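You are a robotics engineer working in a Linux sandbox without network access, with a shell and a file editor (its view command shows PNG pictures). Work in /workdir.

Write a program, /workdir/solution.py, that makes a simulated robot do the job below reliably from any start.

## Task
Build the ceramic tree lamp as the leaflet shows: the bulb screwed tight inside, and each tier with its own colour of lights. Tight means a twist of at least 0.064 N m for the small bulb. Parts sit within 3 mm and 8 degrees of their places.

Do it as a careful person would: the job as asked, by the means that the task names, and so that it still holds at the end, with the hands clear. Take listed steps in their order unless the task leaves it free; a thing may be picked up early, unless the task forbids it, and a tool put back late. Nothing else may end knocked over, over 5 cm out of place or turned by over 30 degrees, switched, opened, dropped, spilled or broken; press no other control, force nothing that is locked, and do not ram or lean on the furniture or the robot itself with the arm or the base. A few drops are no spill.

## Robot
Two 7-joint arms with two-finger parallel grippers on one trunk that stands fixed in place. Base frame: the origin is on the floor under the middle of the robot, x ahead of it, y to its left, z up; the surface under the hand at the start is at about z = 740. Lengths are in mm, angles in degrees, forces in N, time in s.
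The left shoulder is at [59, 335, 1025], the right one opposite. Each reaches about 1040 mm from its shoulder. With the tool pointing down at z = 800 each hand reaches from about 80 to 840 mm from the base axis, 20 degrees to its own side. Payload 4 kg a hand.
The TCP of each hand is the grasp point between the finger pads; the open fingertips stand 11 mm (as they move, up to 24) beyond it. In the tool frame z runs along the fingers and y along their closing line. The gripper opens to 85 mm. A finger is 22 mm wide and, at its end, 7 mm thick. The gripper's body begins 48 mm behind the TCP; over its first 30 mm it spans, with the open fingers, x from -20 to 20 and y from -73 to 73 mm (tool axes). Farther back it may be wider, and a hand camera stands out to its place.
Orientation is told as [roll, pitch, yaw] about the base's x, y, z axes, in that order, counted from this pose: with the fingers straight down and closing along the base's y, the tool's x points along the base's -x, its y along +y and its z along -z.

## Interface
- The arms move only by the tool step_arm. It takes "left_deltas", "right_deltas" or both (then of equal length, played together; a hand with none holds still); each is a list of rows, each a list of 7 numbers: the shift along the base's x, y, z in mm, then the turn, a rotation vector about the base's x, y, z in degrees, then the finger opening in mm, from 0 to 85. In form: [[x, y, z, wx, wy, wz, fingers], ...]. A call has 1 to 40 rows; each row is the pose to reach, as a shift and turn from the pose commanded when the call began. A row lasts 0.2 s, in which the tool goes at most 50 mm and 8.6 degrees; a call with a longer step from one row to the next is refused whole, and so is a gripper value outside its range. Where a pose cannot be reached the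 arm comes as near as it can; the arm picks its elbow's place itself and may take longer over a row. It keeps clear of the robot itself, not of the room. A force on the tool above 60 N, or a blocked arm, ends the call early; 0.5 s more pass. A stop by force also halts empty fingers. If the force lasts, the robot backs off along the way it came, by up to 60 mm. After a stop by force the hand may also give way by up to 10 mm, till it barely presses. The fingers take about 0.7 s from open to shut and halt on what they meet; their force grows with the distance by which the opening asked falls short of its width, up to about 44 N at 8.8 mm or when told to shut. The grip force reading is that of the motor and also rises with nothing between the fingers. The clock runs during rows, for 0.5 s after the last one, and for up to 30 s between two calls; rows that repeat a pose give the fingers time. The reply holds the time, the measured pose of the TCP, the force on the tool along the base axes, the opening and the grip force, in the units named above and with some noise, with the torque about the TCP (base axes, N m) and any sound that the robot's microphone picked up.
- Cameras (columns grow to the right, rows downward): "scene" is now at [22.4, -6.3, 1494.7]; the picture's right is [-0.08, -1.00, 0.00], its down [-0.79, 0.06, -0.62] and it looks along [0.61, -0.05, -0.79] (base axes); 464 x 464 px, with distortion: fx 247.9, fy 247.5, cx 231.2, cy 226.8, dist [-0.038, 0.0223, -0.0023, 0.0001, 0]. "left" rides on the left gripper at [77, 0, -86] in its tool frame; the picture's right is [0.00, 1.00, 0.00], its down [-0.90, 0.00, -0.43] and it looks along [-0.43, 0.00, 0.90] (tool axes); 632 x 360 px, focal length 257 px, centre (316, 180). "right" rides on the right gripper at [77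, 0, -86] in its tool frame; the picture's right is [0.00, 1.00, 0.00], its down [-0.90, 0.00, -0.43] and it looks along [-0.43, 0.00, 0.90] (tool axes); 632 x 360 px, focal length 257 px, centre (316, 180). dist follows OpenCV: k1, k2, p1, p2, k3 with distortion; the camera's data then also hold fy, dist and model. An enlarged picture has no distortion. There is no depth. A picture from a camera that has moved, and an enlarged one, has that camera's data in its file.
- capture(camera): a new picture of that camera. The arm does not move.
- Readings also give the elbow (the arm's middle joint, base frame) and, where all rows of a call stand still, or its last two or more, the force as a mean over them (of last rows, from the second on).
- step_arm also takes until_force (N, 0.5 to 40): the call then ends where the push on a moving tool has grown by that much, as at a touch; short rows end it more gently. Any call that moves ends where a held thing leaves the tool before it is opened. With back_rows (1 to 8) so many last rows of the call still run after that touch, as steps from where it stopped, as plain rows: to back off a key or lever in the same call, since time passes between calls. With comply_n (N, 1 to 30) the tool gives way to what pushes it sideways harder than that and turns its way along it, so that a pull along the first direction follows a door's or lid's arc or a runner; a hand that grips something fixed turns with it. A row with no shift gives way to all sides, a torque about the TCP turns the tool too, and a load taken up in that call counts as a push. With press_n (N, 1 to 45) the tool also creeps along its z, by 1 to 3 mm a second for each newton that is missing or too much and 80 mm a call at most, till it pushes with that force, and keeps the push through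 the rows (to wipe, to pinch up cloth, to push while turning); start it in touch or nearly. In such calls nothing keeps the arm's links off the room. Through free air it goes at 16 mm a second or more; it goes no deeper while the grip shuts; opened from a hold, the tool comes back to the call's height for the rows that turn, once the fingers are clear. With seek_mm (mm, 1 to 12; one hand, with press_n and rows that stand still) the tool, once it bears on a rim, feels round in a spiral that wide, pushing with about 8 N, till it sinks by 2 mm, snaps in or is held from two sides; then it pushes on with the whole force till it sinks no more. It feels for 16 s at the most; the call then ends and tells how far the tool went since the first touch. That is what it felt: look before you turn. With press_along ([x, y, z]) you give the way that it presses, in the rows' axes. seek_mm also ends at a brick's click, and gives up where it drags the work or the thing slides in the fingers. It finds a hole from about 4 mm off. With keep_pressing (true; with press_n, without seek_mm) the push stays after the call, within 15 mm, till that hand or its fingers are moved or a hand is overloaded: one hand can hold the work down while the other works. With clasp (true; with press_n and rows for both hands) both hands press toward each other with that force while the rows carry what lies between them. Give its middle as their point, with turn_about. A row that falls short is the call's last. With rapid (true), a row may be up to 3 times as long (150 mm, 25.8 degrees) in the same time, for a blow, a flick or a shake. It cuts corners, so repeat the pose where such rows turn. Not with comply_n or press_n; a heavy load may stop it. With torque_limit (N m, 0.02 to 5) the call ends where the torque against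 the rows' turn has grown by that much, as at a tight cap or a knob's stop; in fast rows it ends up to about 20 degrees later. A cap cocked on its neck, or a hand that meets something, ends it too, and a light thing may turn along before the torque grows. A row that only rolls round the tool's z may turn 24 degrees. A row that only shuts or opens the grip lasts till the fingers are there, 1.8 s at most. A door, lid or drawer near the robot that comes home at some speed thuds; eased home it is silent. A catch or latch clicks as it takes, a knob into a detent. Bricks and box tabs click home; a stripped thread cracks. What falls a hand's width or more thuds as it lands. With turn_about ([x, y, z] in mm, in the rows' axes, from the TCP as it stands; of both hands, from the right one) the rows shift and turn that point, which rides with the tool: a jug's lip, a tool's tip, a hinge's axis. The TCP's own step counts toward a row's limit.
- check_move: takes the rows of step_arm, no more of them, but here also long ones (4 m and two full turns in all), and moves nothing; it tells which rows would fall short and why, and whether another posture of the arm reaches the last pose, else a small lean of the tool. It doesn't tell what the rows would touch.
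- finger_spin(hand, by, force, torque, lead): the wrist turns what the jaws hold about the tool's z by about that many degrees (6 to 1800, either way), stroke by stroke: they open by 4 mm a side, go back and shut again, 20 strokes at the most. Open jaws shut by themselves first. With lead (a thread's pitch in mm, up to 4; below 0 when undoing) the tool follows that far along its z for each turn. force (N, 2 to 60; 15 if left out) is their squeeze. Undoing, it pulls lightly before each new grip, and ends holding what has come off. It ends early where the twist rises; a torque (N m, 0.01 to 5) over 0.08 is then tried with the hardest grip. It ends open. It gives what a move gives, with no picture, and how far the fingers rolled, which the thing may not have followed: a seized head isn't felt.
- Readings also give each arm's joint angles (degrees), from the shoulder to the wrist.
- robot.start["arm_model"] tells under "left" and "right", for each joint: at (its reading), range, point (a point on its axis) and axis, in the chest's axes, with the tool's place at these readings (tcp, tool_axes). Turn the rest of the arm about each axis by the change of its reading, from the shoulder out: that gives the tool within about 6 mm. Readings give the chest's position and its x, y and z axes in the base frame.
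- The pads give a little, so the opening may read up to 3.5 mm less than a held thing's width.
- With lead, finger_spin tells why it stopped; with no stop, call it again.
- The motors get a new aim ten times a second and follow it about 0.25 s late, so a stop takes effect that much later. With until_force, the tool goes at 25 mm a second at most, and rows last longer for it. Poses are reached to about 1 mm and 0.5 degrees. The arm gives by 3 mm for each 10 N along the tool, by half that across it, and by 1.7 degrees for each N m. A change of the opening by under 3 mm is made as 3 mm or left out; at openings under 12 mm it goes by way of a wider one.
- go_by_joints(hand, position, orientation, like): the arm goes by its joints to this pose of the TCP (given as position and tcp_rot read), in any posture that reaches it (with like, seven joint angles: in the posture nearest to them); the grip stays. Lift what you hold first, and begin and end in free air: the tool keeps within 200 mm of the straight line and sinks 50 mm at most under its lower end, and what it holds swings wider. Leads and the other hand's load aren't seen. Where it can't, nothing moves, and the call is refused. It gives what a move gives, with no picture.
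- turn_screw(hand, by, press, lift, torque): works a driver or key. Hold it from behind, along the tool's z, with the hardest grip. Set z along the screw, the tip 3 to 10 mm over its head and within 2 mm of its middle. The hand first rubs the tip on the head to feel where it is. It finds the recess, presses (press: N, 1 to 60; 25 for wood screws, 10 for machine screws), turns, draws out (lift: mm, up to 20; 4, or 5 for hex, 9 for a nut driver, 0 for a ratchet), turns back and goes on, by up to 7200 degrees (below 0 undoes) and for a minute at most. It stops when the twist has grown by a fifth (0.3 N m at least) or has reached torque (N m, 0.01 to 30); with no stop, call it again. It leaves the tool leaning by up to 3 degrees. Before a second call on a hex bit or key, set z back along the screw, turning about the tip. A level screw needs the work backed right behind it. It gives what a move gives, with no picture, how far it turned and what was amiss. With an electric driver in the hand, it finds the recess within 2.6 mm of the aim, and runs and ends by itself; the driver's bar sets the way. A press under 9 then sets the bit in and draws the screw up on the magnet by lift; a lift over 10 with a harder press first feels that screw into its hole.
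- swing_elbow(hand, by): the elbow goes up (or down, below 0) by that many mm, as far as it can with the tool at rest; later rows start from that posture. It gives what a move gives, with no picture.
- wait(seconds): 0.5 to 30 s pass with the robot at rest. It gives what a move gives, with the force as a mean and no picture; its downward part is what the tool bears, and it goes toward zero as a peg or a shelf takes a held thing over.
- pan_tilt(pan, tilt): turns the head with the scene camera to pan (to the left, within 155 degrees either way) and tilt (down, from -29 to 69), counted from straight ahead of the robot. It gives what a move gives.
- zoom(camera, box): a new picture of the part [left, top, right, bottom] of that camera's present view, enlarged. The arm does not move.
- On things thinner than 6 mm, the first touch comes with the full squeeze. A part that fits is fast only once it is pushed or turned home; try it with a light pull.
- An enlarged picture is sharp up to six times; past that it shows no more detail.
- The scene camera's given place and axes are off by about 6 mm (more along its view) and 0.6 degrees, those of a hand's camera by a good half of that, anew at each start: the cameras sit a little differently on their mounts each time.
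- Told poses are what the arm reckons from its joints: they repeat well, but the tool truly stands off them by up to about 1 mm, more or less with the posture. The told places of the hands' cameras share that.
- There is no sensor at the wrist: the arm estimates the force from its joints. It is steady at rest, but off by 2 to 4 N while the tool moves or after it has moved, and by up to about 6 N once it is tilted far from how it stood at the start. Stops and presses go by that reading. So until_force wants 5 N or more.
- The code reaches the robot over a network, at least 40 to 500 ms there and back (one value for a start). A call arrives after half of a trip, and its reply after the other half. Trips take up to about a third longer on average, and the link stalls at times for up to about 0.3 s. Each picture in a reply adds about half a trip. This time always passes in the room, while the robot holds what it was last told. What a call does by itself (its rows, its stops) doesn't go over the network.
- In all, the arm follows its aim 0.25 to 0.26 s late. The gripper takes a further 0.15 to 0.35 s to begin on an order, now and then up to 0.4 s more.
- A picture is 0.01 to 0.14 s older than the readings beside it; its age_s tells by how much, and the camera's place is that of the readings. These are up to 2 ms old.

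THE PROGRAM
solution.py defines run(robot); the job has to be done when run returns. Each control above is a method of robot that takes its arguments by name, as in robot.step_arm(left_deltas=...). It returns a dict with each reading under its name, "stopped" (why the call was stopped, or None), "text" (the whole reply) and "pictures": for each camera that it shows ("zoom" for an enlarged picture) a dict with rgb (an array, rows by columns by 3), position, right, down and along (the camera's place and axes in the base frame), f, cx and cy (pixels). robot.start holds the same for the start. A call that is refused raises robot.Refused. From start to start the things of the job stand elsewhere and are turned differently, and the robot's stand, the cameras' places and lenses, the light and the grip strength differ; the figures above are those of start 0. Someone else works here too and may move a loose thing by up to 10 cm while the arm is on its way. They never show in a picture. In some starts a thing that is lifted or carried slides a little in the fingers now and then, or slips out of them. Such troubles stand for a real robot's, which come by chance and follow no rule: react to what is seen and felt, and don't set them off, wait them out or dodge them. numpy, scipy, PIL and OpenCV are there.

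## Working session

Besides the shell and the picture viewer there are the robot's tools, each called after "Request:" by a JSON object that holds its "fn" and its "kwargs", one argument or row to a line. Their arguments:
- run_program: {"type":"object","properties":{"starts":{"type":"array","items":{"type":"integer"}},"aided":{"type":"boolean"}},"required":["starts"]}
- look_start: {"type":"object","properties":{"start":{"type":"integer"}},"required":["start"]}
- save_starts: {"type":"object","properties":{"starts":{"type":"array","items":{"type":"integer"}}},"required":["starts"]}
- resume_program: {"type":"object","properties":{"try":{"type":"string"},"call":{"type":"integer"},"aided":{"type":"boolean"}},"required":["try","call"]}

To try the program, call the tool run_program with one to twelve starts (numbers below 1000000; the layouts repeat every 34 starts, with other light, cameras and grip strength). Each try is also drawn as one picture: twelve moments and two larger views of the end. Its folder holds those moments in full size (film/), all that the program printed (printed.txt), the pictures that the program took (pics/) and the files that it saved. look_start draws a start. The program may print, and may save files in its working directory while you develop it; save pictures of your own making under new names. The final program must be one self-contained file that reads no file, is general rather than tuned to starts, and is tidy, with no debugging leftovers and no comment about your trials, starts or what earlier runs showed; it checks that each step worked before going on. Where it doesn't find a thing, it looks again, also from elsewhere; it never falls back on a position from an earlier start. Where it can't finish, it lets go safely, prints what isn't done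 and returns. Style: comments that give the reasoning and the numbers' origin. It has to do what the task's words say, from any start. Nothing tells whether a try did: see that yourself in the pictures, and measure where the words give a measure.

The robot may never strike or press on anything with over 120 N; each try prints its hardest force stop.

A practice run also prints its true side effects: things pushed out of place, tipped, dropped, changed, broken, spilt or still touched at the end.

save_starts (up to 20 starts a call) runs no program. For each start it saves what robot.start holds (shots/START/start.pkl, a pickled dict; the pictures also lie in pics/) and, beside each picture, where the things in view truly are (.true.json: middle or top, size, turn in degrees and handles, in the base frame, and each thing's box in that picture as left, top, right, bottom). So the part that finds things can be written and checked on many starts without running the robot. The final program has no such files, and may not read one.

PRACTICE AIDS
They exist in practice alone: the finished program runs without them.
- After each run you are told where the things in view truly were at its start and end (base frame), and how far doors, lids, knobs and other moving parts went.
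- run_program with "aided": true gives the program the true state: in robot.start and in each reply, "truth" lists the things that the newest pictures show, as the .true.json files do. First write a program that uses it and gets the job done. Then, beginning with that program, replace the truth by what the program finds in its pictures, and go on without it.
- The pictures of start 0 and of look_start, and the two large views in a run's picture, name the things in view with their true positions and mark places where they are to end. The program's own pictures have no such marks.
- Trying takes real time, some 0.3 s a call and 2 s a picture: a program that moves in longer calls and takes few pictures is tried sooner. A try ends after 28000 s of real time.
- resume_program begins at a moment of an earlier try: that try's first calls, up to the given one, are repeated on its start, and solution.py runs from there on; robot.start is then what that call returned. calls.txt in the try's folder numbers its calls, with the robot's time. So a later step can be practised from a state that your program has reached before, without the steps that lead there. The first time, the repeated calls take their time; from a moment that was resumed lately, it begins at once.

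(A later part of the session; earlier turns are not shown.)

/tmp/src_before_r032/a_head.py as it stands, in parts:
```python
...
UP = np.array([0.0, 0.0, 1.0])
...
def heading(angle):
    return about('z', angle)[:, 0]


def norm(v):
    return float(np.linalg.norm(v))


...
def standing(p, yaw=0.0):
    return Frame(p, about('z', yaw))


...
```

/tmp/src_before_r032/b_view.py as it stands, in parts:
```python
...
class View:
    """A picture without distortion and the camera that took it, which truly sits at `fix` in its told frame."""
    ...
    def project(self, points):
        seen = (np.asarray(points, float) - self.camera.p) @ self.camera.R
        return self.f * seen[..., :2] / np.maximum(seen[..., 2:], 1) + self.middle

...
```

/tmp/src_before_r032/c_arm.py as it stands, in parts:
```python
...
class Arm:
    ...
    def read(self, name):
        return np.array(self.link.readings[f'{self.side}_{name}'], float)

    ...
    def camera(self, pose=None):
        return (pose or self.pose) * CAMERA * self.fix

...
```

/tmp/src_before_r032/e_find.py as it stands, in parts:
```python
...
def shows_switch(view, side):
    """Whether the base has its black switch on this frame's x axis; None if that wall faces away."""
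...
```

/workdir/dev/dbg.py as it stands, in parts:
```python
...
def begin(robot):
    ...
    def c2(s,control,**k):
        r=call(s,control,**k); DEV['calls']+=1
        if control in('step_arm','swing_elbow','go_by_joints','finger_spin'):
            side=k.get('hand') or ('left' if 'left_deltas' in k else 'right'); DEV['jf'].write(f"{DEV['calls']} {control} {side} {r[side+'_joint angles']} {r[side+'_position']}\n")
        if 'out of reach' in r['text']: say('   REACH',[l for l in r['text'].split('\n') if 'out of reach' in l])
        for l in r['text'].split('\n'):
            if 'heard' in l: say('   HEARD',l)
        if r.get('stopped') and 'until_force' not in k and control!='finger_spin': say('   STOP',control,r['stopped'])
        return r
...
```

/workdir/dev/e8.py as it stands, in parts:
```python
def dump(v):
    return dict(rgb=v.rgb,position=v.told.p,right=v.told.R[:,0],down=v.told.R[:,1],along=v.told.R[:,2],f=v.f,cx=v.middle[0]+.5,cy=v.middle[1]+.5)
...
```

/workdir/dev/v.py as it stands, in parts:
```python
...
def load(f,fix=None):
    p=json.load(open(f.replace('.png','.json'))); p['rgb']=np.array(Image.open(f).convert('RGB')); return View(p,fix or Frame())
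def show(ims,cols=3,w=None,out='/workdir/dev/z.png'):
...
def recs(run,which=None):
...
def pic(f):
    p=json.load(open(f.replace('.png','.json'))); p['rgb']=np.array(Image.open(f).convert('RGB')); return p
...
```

```bash
cd /workdir; grep -n -B12 -A3 " switch " runs/032_start402/log.txt | cut -c1-200; cat dev/src/e_find.py
```

```text
39-  389   spin [667.2 -80.9 825.5] -77.00 100.00 None
40-  394   spin [667.2 -80.7 825.6] -88.90 12.00 None
41-  400   spin [666.5 -80.8 825.7] -101.10 12.00 None
42-  406   spin [666.8 -80.6 825.6] -113.20 12.00 None
43-  411   spin [667.0 -80.8 825.4] -125.30 12.00 None
44-  416   spin [667.3 -80.1 825.6] -137.20 12.00 None
45-  429   spin [667.2 -79.6 825.9] -94.10 12.00 None
46-  434   spin [667.2 -79.6 825.8] -106.30 12.00 None
47-  446   spin [667.4 -79.4 825.7] -110.80 1.00 the twist at the wrist rose to the torque asked for
48-  458   spin [667.3 -79.3 825.6] -116.10 1.00 the twist at the wrist rose to the torque asked for
49-  468 == step large after call 155
50-  471   #17 base [667.5 -79.5 740.0] -152.24
51:  487 switch 27.76
52-  487 == step large after call 166
53-  487 take large tier left 2.78 [315.0 16.0 -0.0] [766.8 45.1 812.2] 40 16.00
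54-  501   #18 wide

# ---------------------------------------------------------------- finding things in a picture

def find_tray(view, near):
    """The tray by its twelve holes.  The wide hole for the bulb tells its ends apart."""
    def wide_hole(pose):
        hole, rim = (view.sample(view.pale, pose(TRAY_BULB_HOLE + circle(r))[None]).mean() for r in (4, 14))
        return 3 * max(0.0, 1 - hole / max(rim, 1))

    pose, holes = find_pattern(view, standing((*near[:2], TRAY_TOP)), 450, TRAY_HOLE, TRAY_HOLES, wide_hole)
    return pose if len(holes) >= 5 else None


def find_leaflet(view):
    """The leaflet's corners (foot left, foot right, top right, top left): it is the white
    patch with the most green drawn on it, and stands on the table, leaning back."""
    white, green = view.mask('white'), view.mask('green')
    outlines, _ = cv2.findContours(white, cv2.RETR_EXTERNAL, cv2.CHAIN_APPROX_NONE)
    outlines = [o for o in outlines if cv2.contourArea(o) > 0.02 * white.size]
    if not outlines:
        return None
    points = max(outlines, key=lambda o: green[cv2.drawContours(0 * white, [o], 0, 1, cv2.FILLED) > 0].sum())
    points = np.c_[points[:, 0], np.ones(len(points))]
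    sides = []
    for _ in range(4):              # the longest straight runs; other white things may touch it
        lines = np.cross(points[::10], np.roll(points, -120, 0)[::10])
        lines /= np.maximum(np.hypot(*lines[:, :2].T), 1e-9)[:, None]
        on = np.abs(lines @ points.T) < 2.5
        run = points[on[on.sum(1).argmax()], :2]
        du, dv, u, v = cv2.fitLine(run.astype(np.float32), cv2.DIST_HUBER, 0, 0.01, 0.01)[:, 0]
        line = np.array([dv, -du, du * v - dv * u])
        sides.append((line, run.mean(0)))
        points = points[np.abs(points @ line) > 8]
    (top, _), *rest, (foot, _) = sorted(sides, key=lambda side: side[1][1])
    left, right = (line for line, _ in sorted(rest, key=lambda side: side[1][0]))
    uv = np.cross([foot, foot, top, top], [left, right, right, left])
    uv = uv[:, :2] / uv[:, 2:]
    feet = view.at_height(uv[:2], TABLE)
    along = feet[1] - feet[0]
    up = np.cross(np.cross(*view.rays(uv[[0, 3]])), np.cross(*view.rays(uv[[1, 2]])))    # where the sides meet
    normal = np.cross(along, up)
    rays = view.rays(uv)
    corners = view.camera.p + rays * ((feet[0] - view.camera.p) @ normal / (rays @ normal))[:, None]
    return corners if 200 < norm(along) < 500 and 100 < corners[2:, 2].mean() - TABLE < 450 else None


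def read_colours(view, corners):
    """The colours of the lights for the large, medium and small tier.  The leaflet has a heading
    and three rows of four steps; steps 4, 6 and 8 show the new lights in their upper half."""
    def amount(colour, step):
        row, column = divmod(step - 1, 4)
        across, down = np.meshgrid(0.02 + 0.24 * (column + np.linspace(0.1, 0.98, 80)),
                                   0.105 + 0.29 * (row + np.linspace(0, 0.6, 50)))
        points = corners[3] + across[..., None] * (corners[2] - corners[3]) + down[..., None] * (corners[0] - corners[3])
        return int(view.sample(masks[colour], points).sum())

    masks = {colour: view.mask(colour) for colour in LIGHTS}
    return max(itertools.permutations(LIGHTS), key=lambda order: sum(map(amount, order, (4, 6, 8))))


def fit_on_level(view, mask, thing):
    """Fits a part's outline by sliding and turning it on its level.  Returns the part and the overlap."""
    pose, pivot = thing.pose, thing.middle
    turns = thing.kind == 'star' or thing.lying
    pieces = thing.shape.pieces[:3] if thing.kind in TIERS else thing.shape.pieces
    if thing.kind in ('star', 'bulb', *LIGHTS) and not thing.lying and pose.p[2] > TABLE + 4:
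        pieces = pieces[1:]                             # its stem or thread is in a hole

    def pose_of(x):
        R = about('z', x[2] if turns else 0)
        return Frame(pivot + (x[0], x[1], 0) + R @ (pose.p - pivot), R @ pose.R)

    pose, overlap = fit_outline(view, mask, pieces, pose_of, np.array([15.0, 15.0, 30.0][:3 if turns else 2]))
    return Thing(thing.kind, pose), overlap


def identify(view, mask, uv, kinds, tray):
    """Which of these kinds of part shows at a pixel, and how it rests on the table or the tray.
    Returns the part and how well its outline overlaps the mask."""
    def resting(kind, R, level):
        shape = SHAPES[kind]
        foot = level - (np.vstack(shape.pieces) @ R[2]).min()
        offset = R[:, 2] * shape.height * (0.6 if kind in ('star', *LIGHTS) else 0.4 if kind in TIERS else 0.5)
        return Thing(kind, Frame(view.at_height(uv, foot + offset[2]) - offset, R))

    def trial(kind, R):
        thing = resting(kind, R, TABLE)
        over_tray = resting(kind, R, TRAY_TOP - STEM * (not thing.lying))
        if kind in ('star', 'bulb', *LIGHTS) and np.all(np.abs(tray.inverse()(over_tray.middle)[:2]) < (185, 40)):
            thing = over_tray
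        return fit_on_level(view, mask, thing)

    upright = [trial(kind, about('z', tray.yaw + way)) for kind in kinds if kind != 'bulb'
               for way in ((0, 60, 120) if kind == 'star' else (0,))]
    thing, overlap = max(upright, key=lambda fit: fit[1], default=(None, 0.0))
    if thing and thing.kind == 'star' and norm(tray(TRAY_STAR_HOLE) - thing.pose(STEM * UP)) < 10:
        return Thing('star', standing(tray(TRAY_STAR_HOLE) - STEM * UP, thing.pose.yaw)), max(overlap, 0.7)
    if overlap < 0.85:
        fallen = [trial(kind, about('z', way) @ SHAPES[kind].fallen) for kind in kinds
                  if SHAPES[kind].fallen is not None for way in range(0, 360, 60)]
        other, better = max(fallen, key=lambda fit: fit[1], default=(None, 0.0))
        if better > overlap + 0.08:
            return other, better
    return thing, overlap


def fit_tier(view, kind, near, within):
    """A level tier by the holes of its sockets."""
    pattern = SHAPES[kind].holes
    pose, holes = find_pattern(view, standing(near.p + pattern[0, 2] * UP), SHAPES[kind].radius + within, HOLE,
                               pattern, lambda pose: 1 - norm(pose.p - near.p) / within)
    if pose is None or norm(pose.p - near.p) > within:
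        return None
    return standing(pose.p, near.yaw + wrap(pose.yaw - near.yaw, 90))


def crossings(rays):
    """The points over the table where lines of sight, (eye, way) each, from two places pass within 5 of each other."""
    points = []
    for (eye, way), (other_eye, other_way) in itertools.combinations(rays, 2):
        if angle_between(way, other_way) > 8:
            far, other_far = np.linalg.lstsq(np.c_[way, -other_way], other_eye - eye, rcond=None)[0]
            point = eye + far * way
            fresh = all(norm(point - other) > 3 for other in points)
            if fresh and norm(other_eye + other_far * other_way - point) < 5 and far > 80 and point[2] > TABLE + 8:
                points.append(point)
    return points


def fit_tier_in_space(views, whites, greens, kind, near):
    """A tier that may stand high or aslant, or None.  Its white sockets are where lines of
    sight cross, three of them give its pose, and its outline has to be green in every view."""
    rays = [(view.camera.p, unit(spot - view.camera.p)) for view, white in zip(views, whites) for z in (near[2], TABLE + 20)
            for spot in dark_spots(view, np.float32(255 * (white != 1)), standing((*near[:2], z)), 220, 7.5)]
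    shape, points, fits = SHAPES[kind], crossings(rays), []
    marks = shape.sockets - 4 * UP                      # the middle of what shows of a socket
    side = norm(marks[0] - marks[1])

    def support(pose):
        return sum(math.exp(-(np.linalg.norm(np.cross(pose(marks) - eye, way), axis=1).min() / 4) ** 2) for eye, way in rays)

    def bare(view, green, skin):
        u, v = view.project(skin[view.shows(skin)]).astype(int).T
        return np.sum(green[v, u] == 0) / max(len(u), 1)

    for corner in points:
        for a, b in itertools.permutations([point for point in points if abs(norm(point - corner) - side) < 9], 2):
            if abs(norm(a - b) - side * math.sqrt(2)) < 11:
                R = Rotation.align_vectors([a - corner, b - corner], marks[[0, 2]] - marks[1])[0].as_matrix()
                pose = Frame((a + b) / 2 - R @ marks.mean(0), R)
                amiss = max(bare(view, green, pose(shape.skin[::5])) for view, green in zip(views, greens))
                if pose.tilt < 80 and amiss < 0.25:
                    fits.append((support(pose) * (1 - 2 * amiss), pose))
    if not fits:
        return None
    rough = Thing(kind, max(fits, key=lambda fit: fit[0])[1])
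    pose, holes = fit_by_holes(views, rough, np.eye(3), np.array([3.0, 3, 3, 4, 4, 4]))
    return pose if holes >= 2 else None


def fit_base(view, near, within):
    """The base by its dark socket or, with the bulb in that, by its rim."""
    top = find_hole(view, standing(near.p + 46 * UP), SOCKET, within)
    if top is not None:
        return turn_of_base(view, standing(top - 46 * UP, near.yaw))
    rim = fit_ring(view, standing(near.p + 20 * UP), 60.5, dark_inside=False)
    return None if rim is None else turn_of_base(view, standing(rim - 20 * UP, near.yaw))


def turn_of_base(view, near):
    """The base's pose with its turn set right, but for quarter turns, by the faint edges of its square boss."""
    top = near.p + 46 * UP
    along, out = np.meshgrid(np.linspace(-17, 17, 35), np.arange(18, 28, 0.4))
    side = np.stack([out, along, 0 * out], -1)

    def edges(yaw):
        levels = [view.sample(view.pale, standing(top, yaw + 90 * k)(side)) for k in range(4)]
        return sum(np.abs(np.median(level[2:] - level[:-2], axis=1)).max() for level in levels)

    yaws = np.arange(-45, 45)
    scores = np.array([edges(near.yaw + yaw) for yaw in yaws])
    peak = np.maximum(scores - (scores.max() + np.median(scores)) / 2, 0)
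    return standing(near.p, near.yaw + np.angle(peak @ np.exp(4j * np.radians(yaws)), deg=True) / 4)


def fit_tip(view, near, within):
    """The tip by the hole in its white cap.  Eight lobes give its turn but for 45 degrees; the square
    recess underneath lies as the square in that hole does, which has green slivers along its sides."""
    top = find_hole(view, standing(near.p + 42 * UP), CAP_HOLE, within)
    if top is None:
        return None
    ways = circle(1, count=96)

    def wave(image, middle, radii, count):
        ring = view.sample(image, middle + ways * radii[:, None, None]).mean(0)
        return np.angle(ring @ (ways[:, :2] @ (1, 1j)) ** count, deg=True) / count

    r, g, b = view.channels
    lobes = wave((view.mask('green') == 1).astype(np.float32), top - 39 * UP, np.linspace(22, 28, 13), 8)
    square = wave((g - r) / (g + r + 30), top - 0.5 * UP, np.linspace(2.8, 3.8, 6), 4)
    return standing(top - 42 * UP, near.yaw + wrap(square + wrap(lobes - square, 45) - near.yaw, 90))


def fit_exactly(view, thing, within):
    """A part's pose by its holes or else by its edges, or None.  A light's colour is guide enough.
    Shade may hide half of the bulb from its mask, so that is looked for widely and either way round."""
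    def slide(pose, along, across, turn):
        axes = about('z', bearing(pose.R[:, 2]) if thing.lying else pose.yaw)
        return fit_by_edges(view, Thing(thing.kind, pose), axes, [(-along, along), (-across, across), *[(0, 0)] * 3, (-turn, turn)])

    if thing.kind in ('bulb', 'star'):
        pose = thing.pose
        if thing.kind == 'bulb':
            ends = (nudged(thing, np.eye(3), np.array([0, 0, 0, 0, 0, turn])) for turn in (0, 180))
            pose = max((slide(end, 15, 4.5, 8) for end in ends), key=lambda fit: fit[1])[0]
        pose, fit = slide(pose, 6, 2.4, 4)
        return pose if fit > 0.47 else None
    if thing.kind in LIGHTS:
        return None
    if thing.kind in TIERS:
        return fit_tier(view, thing.kind, thing.pose, within)
    return (fit_base if thing.kind == 'base' else fit_tip)(view, thing.pose, within)


def shows_switch(view, side):
    """Whether the base has its black switch on this frame's x axis; None if that wall faces away."""
    def wall(angles):
        return side(np.array([[62 * heading(angle) + z * UP for angle in angles] for z in (8, 9, 10, 11)]))

    switch, beside = wall(range(-4, 4)), wall((-17, -15, -13, 11, 13, 15))
    if unit(view.camera.p - switch[0, 4]) @ side.R[:, 0] < 0.1 or not view.shows(beside).all():
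        return None
    return bool(np.median(view.sample(view.pale, switch)) < 0.45 * np.median(view.sample(view.pale, beside)))


def nudged(thing, axes, x):
    """The part's pose, shifted along the axes by x[:3] and turned about them, at its grip, by x[3:]."""
    pivot, R = thing.pose(thing.shape.grip * UP), turned(axes @ x[3:])
    return Frame(pivot + axes @ x[:3] + R @ (thing.pose.p - pivot), R @ thing.pose.R)


def fit_by_holes(views, thing, axes, spread):
    """Nudges a tier or the tip, by about `spread`, onto its holes, which a picture gives to
    about 0.25.  Returns the pose and how many holes were seen."""
    found = [(view, hole, view.project(seen)) for view in views for hole in thing.shape.holes
             if (seen := find_hole(view, thing.pose * Frame(hole), thing.shape.bore, 8)) is not None]

    def misses(x):
        pose = nudged(thing, axes, x)
        off = [(view.project(pose(hole)) - uv) / view.scale(pose(hole)) for view, hole, uv in found]
        return np.r_[np.ravel(off) / 0.25, x / spread]

    return nudged(thing, axes, least_squares(misses, np.zeros(6), loss='soft_l1').x), len(found)


def fit_by_edges(view, thing, axes, ranges):
    """Nudges a small part within the six ranges till its outline lies on the picture's edges: these parts
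    mirror what is round them, so their colour is no exact guide.  Returns the pose and the fit, 0 to 1."""
    x = np.zeros(6)
    coarse = [np.arange(low, high + 0.01, step) for (low, high), step in zip(ranges, (0.3, 0.3, 0.3, 2, 2, 2))]
    fine = [np.linspace(-0.75, 0.75, 7) * (steps[1] - steps[0]) if len(steps) > 1 else [0] for steps in coarse]
    for steps in (coarse, fine):
        pose = nudged(thing, axes, x)
        points, normals = contour(view, Thing(thing.kind, pose).pieces, 0.7)
        seen = view.shows(points)
        if seen.sum() < 20:
            return thing.pose, 0.0
        points, normals = pose.inverse()(points[seen]), normals[seen]
        shifts, turns = (x[i:i + 3] + np.array(list(itertools.product(*steps[i:i + 3]))) for i in (0, 3))
        fits = np.array([edge_strength(view, nudged(thing, axes, np.r_[0, 0, 0, turn])(points)
                                       + (shifts @ axes.T)[:, None], normals) for turn in turns])
        # Parts seldom turn in the fingers, so a turn has to fit plainly better.
        i, j = np.unravel_index((fits - 0.02 * np.abs(turns).sum(1, keepdims=True)).argmax(), fits.shape)
        x = np.r_[shifts[j], turns[i]]
    return nudged(thing, axes, x), float(fits[i, j])
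```

View /workdir/runs/032_start402/film.png

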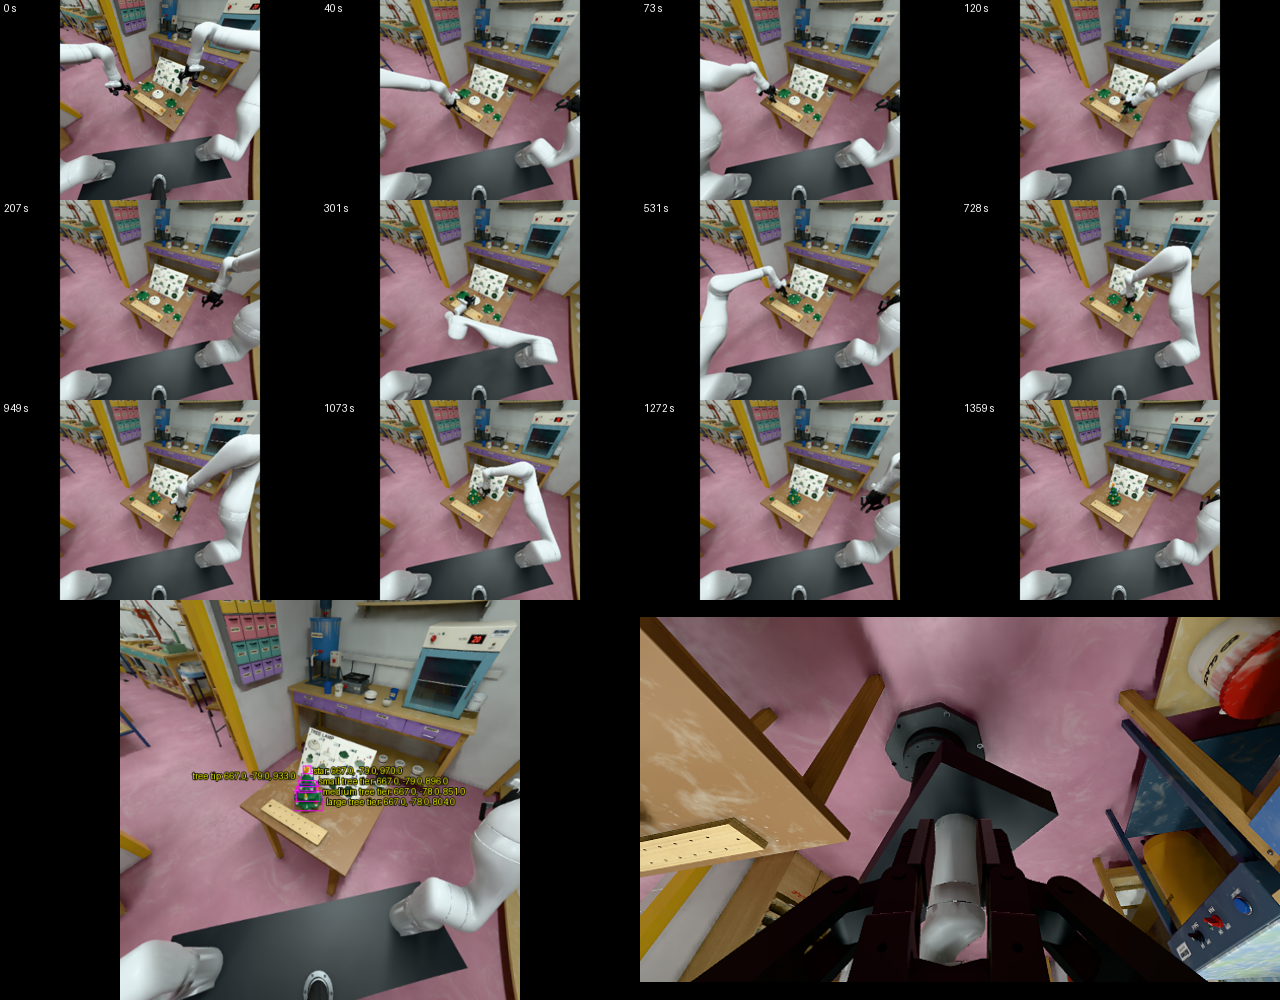

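```bash
cd /workdir; sed -n 150,170p runs/032_start402/calls.txt | cut -c1-150; ls runs/032_start402/pics | head -100 | tr '\n' ' '; cat dev/mont.py dev/v.py
```

```text
150 457.7 s finger_spin
151 459.1 s step_arm
152 461.0 s step_arm
153 461.9 s step_arm
154 466.4 s step_arm
155 468.4 s step_arm
156 469.9 s step_arm
157 471.1 s wait
158 471.4 s zoom
159 476.1 s step_arm
160 477.3 s step_arm
161 477.6 s capture
162 477.9 s zoom
163 483.2 s step_arm
164 485.5 s step_arm
165 486.8 s wait
166 487.1 s zoom
167 492.3 s step_arm
168 493.9 s step_arm
169 498.3 s step_arm
170 500.0 s step_arm
000_left.json 000_left.png 000_right.json 000_right.png 000_scene.json 000_scene.png 014_scene.json 014_scene.png 015_zoom.json 015_zoom.png 016_zoom.json 016_zoom.png 017_zoom.json 017_zoom.png 018_zoom.json 018_zoom.png 019_zoom.json 019_zoom.png 020_zoom.json 020_zoom.png 021_zoom.json 021_zoom.png 022_zoom.json 022_zoom.png 023_zoom.json 023_zoom.png 027_zoom.json 027_zoom.png 031_zoom.json 031_zoom.png 035_zoom.json 035_zoom.png 040_zoom.json 040_zoom.png 044_zoom.json 044_zoom.png 048_zoom.json 048_zoom.png 052_zoom.json 052_zoom.png 059_zoom.json 059_zoom.png 063_zoom.json 063_zoom.png 067_zoom.json 067_zoom.png 071_zoom.json 071_zoom.png 076_zoom.json 076_zoom.png 079_zoom.json 079_zoom.png 083_zoom.json 083_zoom.png 086_zoom.json 086_zoom.png 090_zoom.json 090_zoom.png 091_zoom.json 091_zoom.png 097_zoom.json 097_zoom.png 101_zoom.json 101_zoom.png 115_zoom.json 115_zoom.png 117_zoom.json 117_zoom.png 122_zoom.json 122_zoom.png 128_zoom.json 128_zoom.png 142_zoom.json 142_zoom.png 143_zoom.json 143_zoom.png 148_zoom.json 148_zoom.png 155_zoom.json 155_zoom.png 164_zoom.json 164_zoom.png 192_zoom.json 192_zoom.png 195_scene.json 195_scene.png 196_zoom.json 196_zoom.png 200_zoom.json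 200_zoom.png 206_zoom.json 206_zoom.png 207_zoom.json 207_zoom.png 213_zoom.json 213_zoom.png 217_zoom.json 217_zoom.png 226_zoom.json 226_zoom.png import sys,glob
from PIL import Image, ImageDraw
def mont(files,out='/workdir/dev/z.png',cols=3,w=632):
    a=[Image.open(f).convert('RGB') for f in files]
    a=[x.resize((w,int(x.height*w/x.width)),Image.LANCZOS) for x in a]
    h=max(x.height for x in a); rows=(len(a)+cols-1)//cols
    W=Image.new('RGB',(w*cols,h*rows))
    for i,x in enumerate(a):
        ImageDraw.Draw(x).text((3,3),files[i].split('/')[-1],fill=(255,255,0))
        W.paste(x,((i%cols)*w,(i//cols)*h))
    W.save(out)
if __name__=='__main__':
    mont(sys.argv[3:],cols=int(sys.argv[1]),w=int(sys.argv[2]))
import sys,pickle,json,glob; sys.path.insert(0,'/workdir/dev')
from PIL import Image
for _f in sorted(glob.glob('/workdir/dev/src/*.py')): exec(compile(open(_f).read(),_f,'exec'))
np.set_printoptions(precision=2,suppress=True,linewidth=200)
def load(f,fix=None):
    p=json.load(open(f.replace('.png','.json'))); p['rgb']=np.array(Image.open(f).convert('RGB')); return View(p,fix or Frame())
def show(ims,cols=3,w=None,out='/workdir/dev/z.png'):
    a=[]
    for x in ims:
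        x=np.asarray(x)
        if x.dtype!=np.uint8: x=(np.clip(x,0,1)*255).astype(np.uint8) if x.max()<=1.5 else np.clip(x,0,255).astype(np.uint8)
        x=Image.fromarray(x).convert('RGB')
        a.append(x.resize((w,int(x.height*w/x.width)),Image.LANCZOS) if w else x)
    w=max(x.width for x in a); h=max(x.height for x in a); W=Image.new('RGB',(w*min(cols,len(a)),h*((len(a)+cols-1)//cols)))
    for i,x in enumerate(a): W.paste(x,((i%cols)*w,(i//cols)*h))
    W.save(out)
def overlay(v,pieces,im=None,col=(255,0,255)):
    im=v.rgb.copy() if im is None else im
    for pc in pieces: cv2.polylines(im,[cv2.convexHull((v.project(pc)*16).astype(np.int32))],True,col,1,cv2.LINE_AA,4)
    return im
def offline(view,white=None):
    B=Bench.__new__(Bench); B.loose=[];B.tree=[];B.arms=[]; B.centre=view.at_height(view.size/2,790); view.white=white_of(view.rgb) if white is None else white; B.take_in_fixtures(view); return B
class FakeArm(Arm):
    def __init__(s,side):
        s.side=side; s.sign=1 if side=='left' else -1; s.shoulder=np.array([59.,335*s.sign,1025]); s.fix=Frame(); s.grip=40; s.load=None; s.white=1
def offline(view,white=None):
    B=Worker.__new__(Worker); B.loose=[];B.tree=[];B.arms=[FakeArm('left'),FakeArm('right')]; B.busy=None; B.centre=view.at_height(view.size/2,790); view.white=white_of(view.rgb) if white is None else white; B.take_in_fixtures(view); B.survey(view)
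    B.table=ConvexHull(np.vstack([B.leaflet[:2],*B.tray.pieces,*(t.pose.p for t in B.loose)])[:,:2]).equations; return B
def dplan(p):
    if p is None: return 'NONE'
    pl=p.goal*(p.thing.pose.inverse()*p.grasp); a=attitude(p.grasp); b=attitude(pl); return f"{p.thing.kind[:3]}:{p.arm.side[0]}{p.cost:.1f} w{p.width:.0f}+{p.spread:.0f} t{wrap(a[0]-p.arm.outward(p.grasp.p)):.0f} l{a[1]:.0f} > t{wrap(b[0]-p.arm.outward(pl.p)):.0f} l{b[1]:.0f}"
def layout(s):
    d=pickle.load(open(f'/workdir/dev/lay{s}.pkl','rb')); B=Worker.__new__(Worker); B.tree=[]; B.arms=[FakeArm('left'),FakeArm('right')]; B.busy=None
    B.loose=[Thing(k,Frame(p,R)) for k,p,R in d['loose']]; B.tray=Thing('tray',Frame(*d['tray'])); B.leaflet,B.backdrop,B.table,B.centre=d['leaflet'],d['backdrop'],d['table'],d['centre']; return B
def records(run):
    for d in pickle.load(open(f'/workdir/runs/{run}/data.pkl','rb')):
        v=View(d['view'],Frame(*d['fix']),d['white']); v.tag=d['tag']; v.hand=Frame(*d['hand']); v.opening=d['opening']
        v.load=d['load'] and Thing(d['load'][0],Frame(*d['load'][1:])); v.held=v.load and Thing(v.load.kind,v.hand*v.load.pose); v.tree=[Thing(k,Frame(p,R)) for k,p,R in d['tree']]
        v.paint(v.hidden,v.hand(box_corners(hand_boxes(round(v.opening))[:8])),1,wider=0.012*v.f)
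        yield v
def crop(v,im,pts,size=(200,300)):
    uv=v.project(pts); m=(uv.min(0)+uv.max(0))/2; s=size[1]/np.ptp(uv[:,1])
    return cv2.warpAffine(im,np.array([[s,0,size[0]/2-s*m[0]],[0,s,size[1]/2-s*m[1]]]),size)
def unpack(t): return t and Thing(t[0],Frame(t[1],t[2]))
def recs(run,which=None):
    D=pickle.load(open(f'/workdir/runs/{run}/recs.pkl','rb'))
    for d in D['recs']:
        if which is not None and d['n'] not in which and d['tag'] not in which: continue
        v=View(dict(d['view'],rgb=np.array(Image.open(f"/workdir/runs/{run}/rec/{d['n']}.jpg"))),white=d['white']); v.camera=Frame(*d['camera'])
        v.n,v.tag,v.info,v.opening,v.side,v.run=d['n'],d['tag'],d['info'],d['opening'],d['side'],run
        v.things=[unpack(t) for t in d['things']]; v.load=unpack(d['load'])
        B=Builder.__new__(Builder); B.arms=[FakeArm('left'),FakeArm('right')]; B.failures=[]; B.busy=None; B.hazard=np.zeros((0,3))
        B.tree,B.loose,B.tray=[unpack(t) for t in d['tree']],[unpack(t) for t in d['loose']],unpack(d['tray'])
        for k in ('leaflet','backdrop','table','centre','colours','switch'): setattr(B,k,D[k])
        v.B=B
        if d['hand']:
            v.hand=Frame(*d['hand']); v.paint(v.hidden,v.hand(box_corners(hand_boxes(round(v.opening))[:8])),1,wider=0.012*v.f)
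            v.arm=B.busy=B.arms[d['side']=='right']; v.arm.aim=v.hand; v.arm.load=v.load; v.arm.grip=0 if v.load else v.opening; v.arm.fix=(v.hand*CAMERA).inverse()*v.camera
        yield v
def rec(*a): pass
def say(*a): print(*a)
def drawn(v,things=None):
    im=overlay(v,[p for t in (v.things if things is None else things) for p in t.pieces if (t.middle-v.camera.p)@v.camera.R[:,2]>40])
    cv2.putText(im,f'{v.run} #{v.n} {v.tag}',(4,16),0,.55,(255,255,255),2); cv2.putText(im,f'{v.run} #{v.n} {v.tag}',(4,16),0,.55,(0,0,0)); return im
def pic(f):
    p=json.load(open(f.replace('.png','.json'))); p['rgb']=np.array(Image.open(f).convert('RGB')); return p
def mosaic(run,nth=0):
    fs=sorted(glob.glob(f'/workdir/runs/{run}/pics/*.png')); i=[k for k,f in enumerate(fs) if f.endswith('scene.png')][1+nth]
    tiles=[pic(f) for f in fs[i+1:i+10]]; first,width=tiles[0],len(tiles[0]['rgb']); margin=int(.9*width)
    large=View(dict(first,rgb=np.zeros((width+2*margin,)*2+(3,),np.uint8),cx=first['cx']+margin,cy=first['cy']+margin),white=white_of(pic(fs[2])['rgb']))
    for tile in map(View,tiles[::-1]):
        ratio=large.f/tile.f; cv2.warpAffine(tile.rgb,np.c_[ratio*np.eye(2),large.middle-ratio*tile.middle],tuple(large.size),large.rgb,borderMode=cv2.BORDER_TRANSPARENT)
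    return large
```

```bash
cd /workdir/dev; python3 mont.py 3 600 ../runs/032_start402/pics/{192,196,200}_zoom.png
```

```text
(no output)
```

View /workdir/dev/z.png

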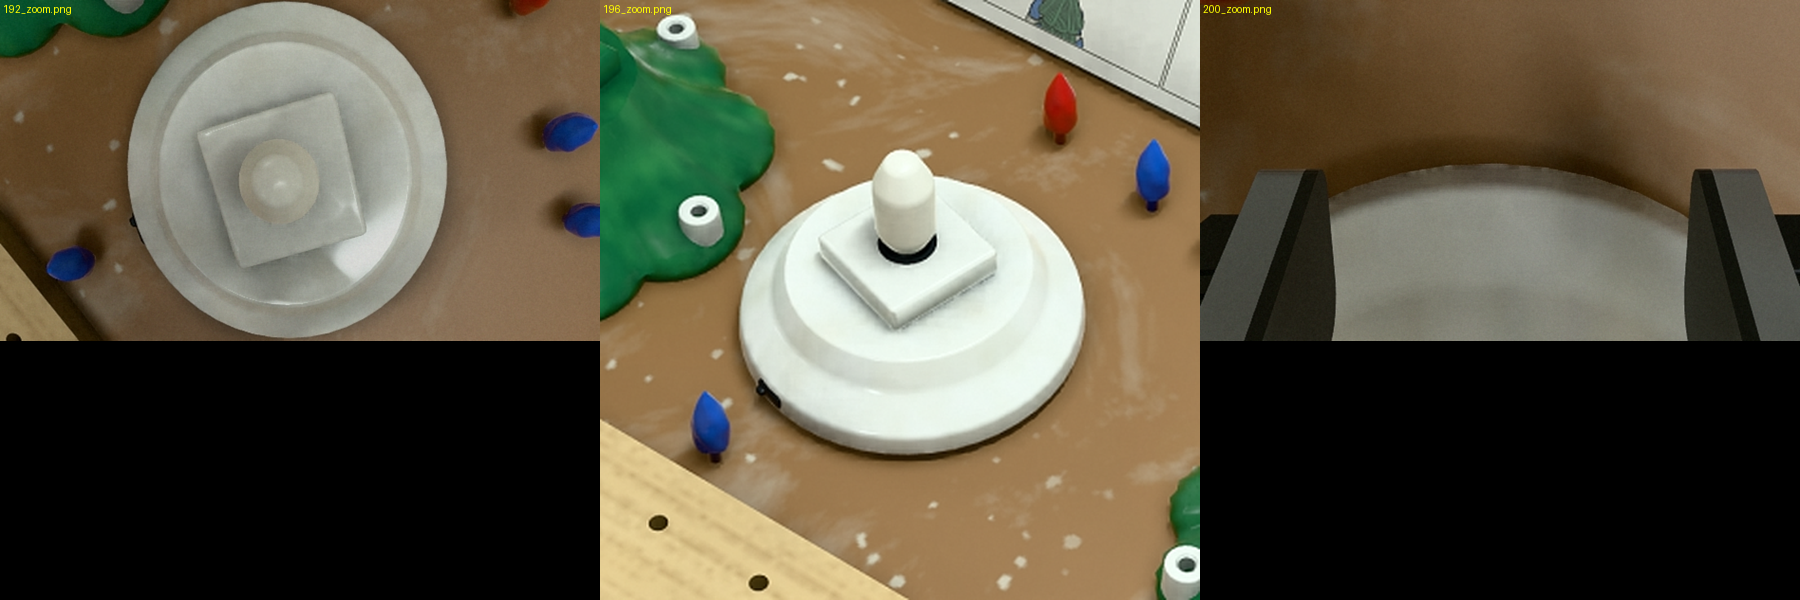

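```bash
cd /workdir/dev; cat dbg.py | head -80; cat > t80.py <<'E'
from v import *
import re,os
def cases():
    for d in sorted(glob.glob('/workdir/runs/0[23]*_start*')):
        run=os.path.basename(d)
        if not os.path.exists(d+'/recs.pkl') or not os.path.exists(d+'/log.txt'): continue
        log=open(d+'/log.txt').read()
        m=re.search(r'#(\d+) base \[(.*?)\] (\S+)\n(?:.*\n){0,3}? *\d+ switch (\S+)',log)
        if not m: continue
        try:
            b=next(recs(run,[int(m[1])])); o=[v for v in recs(run,['over'])][0]
        except Exception as e: print(run,e); continue
        base=standing(np.array(m[2].split(),float),float(m[3]))
        # the head picture: first scene picture after the base picture with that camera position
        fs=sorted(glob.glob(d+'/pics/*.json'),key=lambda f:int(os.path.basename(f).split('_')[0]))
        J=[json.load(open(f)) for f in fs]
        i=min(range(len(J)),key=lambda k:norm(np.array(J[k]['position'])-b.told.p)+abs(J[k]['f']-b.f))
        k=next((k for k in range(i,len(fs)) if fs[k].endswith('scene.json')),None)
        if k is None or k-i>1: print(run,'no head');continue
        h=View(pic(fs[k+1].replace('.json','.png')),white=o.white); h.camera=o.camera
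        yield run,b,h,base,float(m[4])
if __name__=='__main__':
    L=list(cases()); pickle.dump([(r,dict(rgb=h.rgb,f=h.f,mid=h.middle,cam=(h.camera.p,h.camera.R),white=h.white),base.p,base.yaw,s) for r,b,h,base,s in L],open('sw.pkl','wb'))
    ims=[]
    for r,b,h,base,s in L:
        res=[shows_switch(h,standing(base.p,base.yaw+w)) for w in (0,90,180,270)]
        print(r,round(s),res)
        if r=='032_start402':
            im=h.rgb.copy()
            for w in (0,90,180,270):
                side=standing(base.p,base.yaw+w)
                for u,v in h.project(side(np.array([62*heading(a)+z*UP for a in (*range(-4,4),-17,-15,-13,11,13,15) for z in (8,9,10,11)]))): im[int(v),int(u)]=(255,0,255)
            show([im],1,1100)
E
python3 t80.py
```

```text
# ---- DEV helpers
import sys,pickle,time,os
np.set_printoptions(precision=1,suppress=True,linewidth=200)
DEV=dict(calls=0,recs=[],t0=time.time())
def fmt(x):
    if isinstance(x,(float,np.floating)): return f'{x:.2f}'
    if isinstance(x,np.ndarray): return '['+' '.join(f'{v:.1f}' for v in x.ravel())+']'
    if isinstance(x,(tuple,list)): return '('+' '.join(map(fmt,x))+')'
    return str(x)
def say(*a):
    print(f"{DEV['link'].readings['time']:5.0f}" if 'link' in DEV else '',*map(fmt,a))
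def begin(robot):
    sys.stdout=open('log.txt','w',buffering=1); os.makedirs('rec',exist_ok=True); DEV['jf']=open('joints.txt','w',buffering=1)
    init=Link.__init__
    def i2(s,r): init(s,r); DEV['link']=s
    Link.__init__=i2
    call=Link.call
    def c2(s,control,**k):
        r=call(s,control,**k); DEV['calls']+=1
        if control in('step_arm','swing_elbow','go_by_joints','finger_spin'):
            side=k.get('hand') or ('left' if 'left_deltas' in k else 'right'); DEV['jf'].write(f"{DEV['calls']} {control} {side} {r[side+'_joint angles']} {r[side+'_position']}\n")
        if 'out of reach' in r['text']: say('   REACH',[l for l in r['text'].split('\n') if 'out of reach' in l])
        for l in r['text'].split('\n'):
            if 'heard' in l: say('   HEARD',l)
        if r.get('stopped') and 'until_force' not in k and control!='finger_spin': say('   STOP',control,r['stopped'])
        return r
    Link.call=c2
def pack(t): return (t.kind,t.pose.p,t.pose.R)
def rec(tag,arm,v,B,things,*info):
    n=len(DEV['recs']); say(f'  #{n}',tag,*info)
    cv2.imwrite(f'rec/{n}.jpg',v.rgb[:,:,::-1],[cv2.IMWRITE_JPEG_QUALITY,95,cv2.IMWRITE_JPEG_SAMPLING_FACTOR,cv2.IMWRITE_JPEG_SAMPLING_FACTOR_444])
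    DEV['recs'].append(dict(n=n,tag=tag,view=dict(position=v.told.p,right=v.told.R[:,0],down=v.told.R[:,1],along=v.told.R[:,2],f=v.f,cx=v.middle[0]+.5,cy=v.middle[1]+.5),
        camera=(v.camera.p,v.camera.R),white=v.white,side=arm and arm.side,hand=arm and (arm.pose.p,arm.pose.R),opening=arm and arm.opening,load=arm and arm.load and pack(arm.load),
        things=[pack(t) for t in things],tree=[pack(t) for t in B.tree],loose=[pack(t) for t in B.loose],tray=pack(B.tray),info=fmt(info)))
    pickle.dump(dict(recs=DEV['recs'],leaflet=B.leaflet,backdrop=B.backdrop,table=getattr(B,'table',None),centre=B.centre,colours=B.colours,switch=B.switch),open('recs.pkl','wb'))
def truth(B,name):
    T=B.link.readings.get('truth') or []; T=T['things'] if isinstance(T,dict) else T
    return [{k:t[k] for k in ('centre','yaw','tilt','foot_top_z') if k in t} for t in T if name in t['name']]
def txt(B,arm=None):
    other={'left':'right','right':'left'}.get((arm or B.busy or B.arms[0]).side)
    return ' | '.join(l for l in B.link.readings['text'].split('\n') if not any(k in l for k in ('joint angles','elbow:','chest','head pan','truth',other+'_','time:')))
def finish(B):
    say('END real',time.time()-DEV['t0'],'cpu',time.process_time())
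    if B.tree and B.steps_left():
        try:
            v=B.head_look(np.vstack([t.skin for t in B.tree])); rec('end',None,v,B,[])
        except Exception as e: say('no end picture',e)
def checkpoint(B):
    def flat(x):
        if isinstance(x,Frame): return ('F',x.p,x.R)
        if isinstance(x,Thing): return ('T',x.kind,flat(x.pose))
        if isinstance(x,Arm): return ('A',x.side)
        if isinstance(x,list): return ('L',[flat(y) for y in x])
        if isinstance(x,tuple): return ('U',[flat(y) for y in x])
        return ('V',x)
    st=dict(B={k:flat(v) for k,v in B.__dict__.items() if k not in('link','arms')},arms=[{k:flat(v) for k,v in a.__dict__.items() if k!='link'} for a in B.arms],model=B.link.robot.start.get('arm_model'))
    os.makedirs('cp',exist_ok=True); pickle.dump(st,open(f"cp/{DEV['calls']}.pkl",'wb')); say('== step',(B.steps_left()+['end'])[0],'after call',DEV['calls'])
def resumed(robot):
    import base64
    st=pickle.loads(base64.b64decode(RESUME)); B=Builder.__new__(Builder); B.link=Link(robot); B.arms=[Arm.__new__(Arm),Arm.__new__(Arm)]
    def full(x):
        k=x[0]
        return Frame(x[1],x[2]) if k=='F' else Thing(x[1],full(x[2])) if k=='T' else B.arms[x[1]=='right'] if k=='A' else [full(y) for y in x[1]] if k=='L' else tuple(full(y) for y in x[1]) if k=='U' else x[1]
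    for a,d in zip(B.arms,st['arms']): a.link=B.link; a.__dict__.update({k:full(v) for k,v in d.items()})
    B.__dict__.update(DEFAULTS); B.__dict__.update({k:full(v) for k,v in st['B'].items()}); B.clear_the_view=lambda:None; DEV['calls']=RESUME_CALL
    return B
RESUME=None; DEFAULTS=dict(hazard=np.zeros((0,3)),measured=True); Arm.lost=None; Arm.lift_axes=np.eye(3)
022_start3 list index out of range
022_start9 list index out of range
024_start219 list index out of range
024_start233 list index out of range
023_start1 -39 [None, None, False, False]
023_start11 178 [None, None, True, False]
023_start2 135 [None, None, True, False]
023_start9 140 [None, None, True, False]
024_start230 139 [None, None, True, False]
025_start215 178 [False, None, None, False]
025_start219 -50 [False, None, None, False]
025_start230 140 [False, None, None, False]
025_start238 136 [False, None, None, False]
025_start243 135 [False, None, None, False]
025_start246 138 [False, None, None, False]
027_start219 -50 [False, None, None, False]
027_start230 140 [False, None, None, False]
027_start246 138 [False, None, None, False]
027_start344 -41 [False, None, None, False]
027_start346 135 [False, None, None, False]
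027_start347 135 [False, None, None, True]
027_start350 134 [False, None, None, False]
027_start352 46 [False, None, None, False]
027_start353 135 [False, None, None, False]
027_start354 137 [False, None, None, False]
027_start356 48 [False, None, None, False]
027_start357 133 [False, None, None, False]
028_start347 135 [False, None, None, False]
028_start357 133 [False, None, None, False]
028_start358 44 [False, None, None, False]
028_start359 46 [False, None, None, False]
028_start360 -135 [True, None, None, False]
028_start361 137 [False, None, None, False]
028_start362 180 [False, None, None, False]
028_start363 132 [False, None, None, True]
028_start364 135 [False, None, None, True]
028_start365 -127 [False, None, None, False]
028_start367 -180 [False, None, None, False]
028_start368 132 [False, None, None, False]
029_start341 -129 [False, None, None, False]
029_start342 135 [False, None, None, False]
029_start343 128 [False, None, None, False]
029_start349 140 [False, None, None, False]
029_start351 178 [False, None, None, False]
029_start362 -180 [False, None, None, False]
029_start367 -180 [False, None, None, False]
029_start368 133 [False, None, None, False]
029_start370 135 [False, None, None, False]
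029_start371 135 [False, None, None, True]
029_start372 130 [False, None, None, False]
029_start373 -25 [False, None, None, False]
030_start374 134 [False, None, None, False]
030_start375 -178 [None, None, False, False]
030_start376 134 [False, None, None, False]
030_start377 118 [False, None, None, False]
030_start378 -52 [False, None, None, False]
030_start379 131 [False, None, None, False]
030_start380 128 [False, None, None, False]
030_start381 133 [False, None, None, False]
030_start382 136 [False, None, None, False]
030_start383 132 [False, None, None, False]
030_start384 118 [False, None, None, False]
030_start385 161 [False, None, None, False]
031_start386 42 [False, None, None, False]
031_start387 134 [False, None, None, False]
031_start388 43 [False, None, None, False]
031_start389 -53 [False, None, None, False]
031_start390 32 [False, None, None, False]
031_start391 123 [False, None, None, False]
031_start392 42 [False, None, None, False]
031_start393 43 [False, None, None, False]
031_start394 44 [False, None, None, False]
031_start395 134 [False, None, None, False]
031_start396 56 [False, None, None, False]
031_start397 130 [False, None, None, False]
032_start398 133 [False, None, None, False]
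032_start399 -131 [False, None, None, False]
032_start400 138 [False, None, None, False]
032_start401 178 [False, None, None, False]
032_start402 28 [False, None, None, False]
032_start403 128 [False, None, None, False]
032_start404 116 [False, None, None, False]
032_start405 127 [False, None, None, False]
032_start406 125 [False, None, None, False]
032_start407 -34 [False, None, None, False]
032_start408 123 [False, None, None, False]
032_start409 47 [False, None, None, False]
```

View /workdir/dev/z.png

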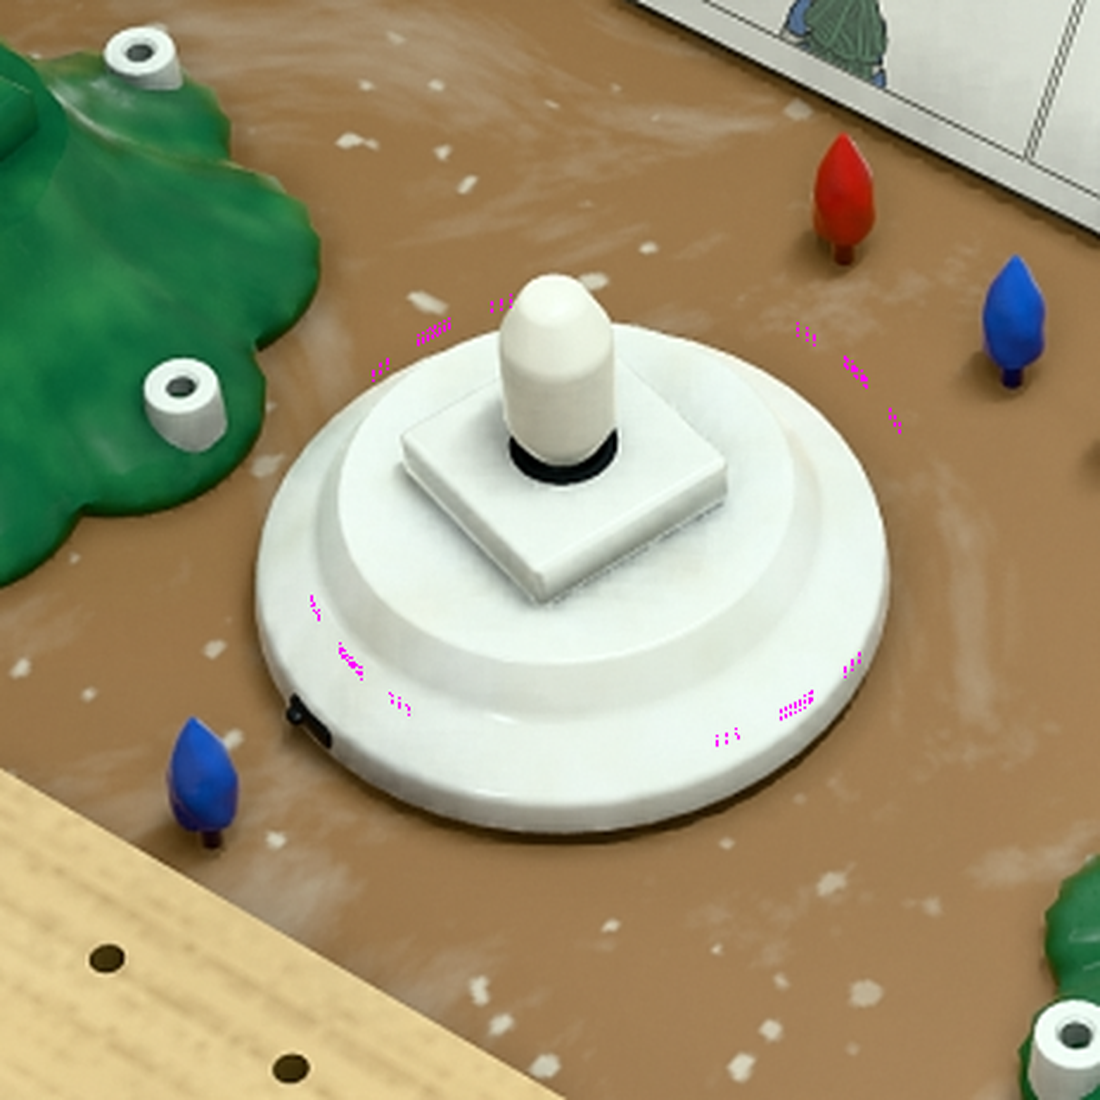

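```bash
cd /workdir/dev; sed -i "s/recs(run,\['over'\])\]\[0\]/recs(run,['over'])][1]/" t80.py; python3 t80.py | awk '{printf "%s | ", $0} NR%2==0{print ""}'
```

```text
022_start3 list index out of range | 022_start9 list index out of range | 
024_start219 list index out of range | 024_start233 list index out of range | 
023_start1 -39 [None, None, False, False] | 023_start11 178 [None, None, True, False] | 
023_start2 135 [None, None, True, False] | 023_start9 140 [None, None, True, False] | 
024_start230 139 [None, None, True, False] | 025_start215 178 [False, None, None, True] | 
025_start219 -50 [False, None, None, False] | 025_start230 140 [False, None, None, True] | 
025_start238 136 [False, None, None, True] | 025_start243 135 [False, None, None, True] | 
025_start246 138 [False, None, None, True] | 027_start219 -50 [False, None, None, False] | 
027_start230 140 [False, None, None, True] | 027_start246 138 [False, None, None, True] | 
027_start344 -41 [False, None, None, False] | 027_start346 135 [False, None, None, True] | 
027_start347 135 [False, None, None, True] | 027_start350 134 [False, None, None, True] | 
027_start352 46 [False, None, None, False] | 027_start353 135 [False, None, None, True] | 
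027_start354 137 [False, None, None, True] | 027_start356 48 [False, None, None, False] | 
027_start357 133 [False, None, None, True] | 028_start347 135 [False, None, None, True] | 
028_start357 133 [False, None, None, True] | 028_start358 44 [False, None, None, False] | 
028_start359 46 [False, None, None, False] | 028_start360 -135 [True, None, None, False] | 
028_start361 137 [False, None, None, True] | 028_start362 180 [False, None, None, True] | 
028_start363 132 [False, None, None, True] | 028_start364 135 [False, None, None, True] | 
028_start365 -127 [True, None, None, False] | 028_start367 -180 [False, None, None, True] | 
028_start368 132 [False, None, None, True] | 029_start341 -129 [True, None, None, False] | 
029_start342 135 [False, None, None, True] | 029_start343 128 [False, None, None, True] | 
029_start349 140 [False, None, None, True] | 029_start351 178 [False, None, None, True] | 
029_start362 -180 [False, None, None, True] | 029_start367 -180 [False, None, None, True] | 
029_start368 133 [False, None, None, True] | 029_start370 135 [False, None, None, True] | 
029_start371 135 [False, None, None, True] | 029_start372 130 [False, None, None, True] | 
029_start373 -25 [False, None, None, False] | 030_start374 134 [False, None, None, True] | 
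030_start375 -178 [None, None, False, True] | 030_start376 134 [False, None, None, True] | 
030_start377 118 [False, None, None, True] | 030_start378 -52 [False, None, None, False] | 
030_start379 131 [False, None, None, True] | 030_start380 128 [False, None, None, True] | 
030_start381 133 [False, None, None, True] | 030_start382 136 [False, None, None, True] | 
030_start383 132 [False, None, None, True] | 030_start384 118 [False, None, None, True] | 
030_start385 161 [False, None, None, True] | 031_start386 42 [False, None, None, False] | 
031_start387 134 [False, None, None, True] | 031_start388 43 [False, None, None, False] | 
031_start389 -53 [False, None, None, False] | 031_start390 32 [False, None, None, False] | 
031_start391 123 [False, None, None, True] | 031_start392 42 [False, None, None, False] | 
031_start393 43 [False, None, None, False] | 031_start394 44 [False, None, None, False] | 
031_start395 134 [False, None, None, True] | 031_start396 56 [False, None, None, False] | 
031_start397 130 [False, None, None, True] | 032_start398 133 [False, None, None, True] | 
032_start399 -131 [True, None, None, False] | 032_start400 138 [False, None, None, True] | 
032_start401 178 [False, None, None, True] | 032_start402 28 [False, None, None, False] | 
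032_start403 128 [False, None, None, True] | 032_start404 116 [False, None, None, True] | 
032_start405 127 [False, None, None, True] | 032_start406 125 [False, None, None, True] | 
032_start407 -34 [False, None, None, False] | 032_start408 123 [False, None, None, True] | 
032_start409 47 [False, None, None, False] | 
```

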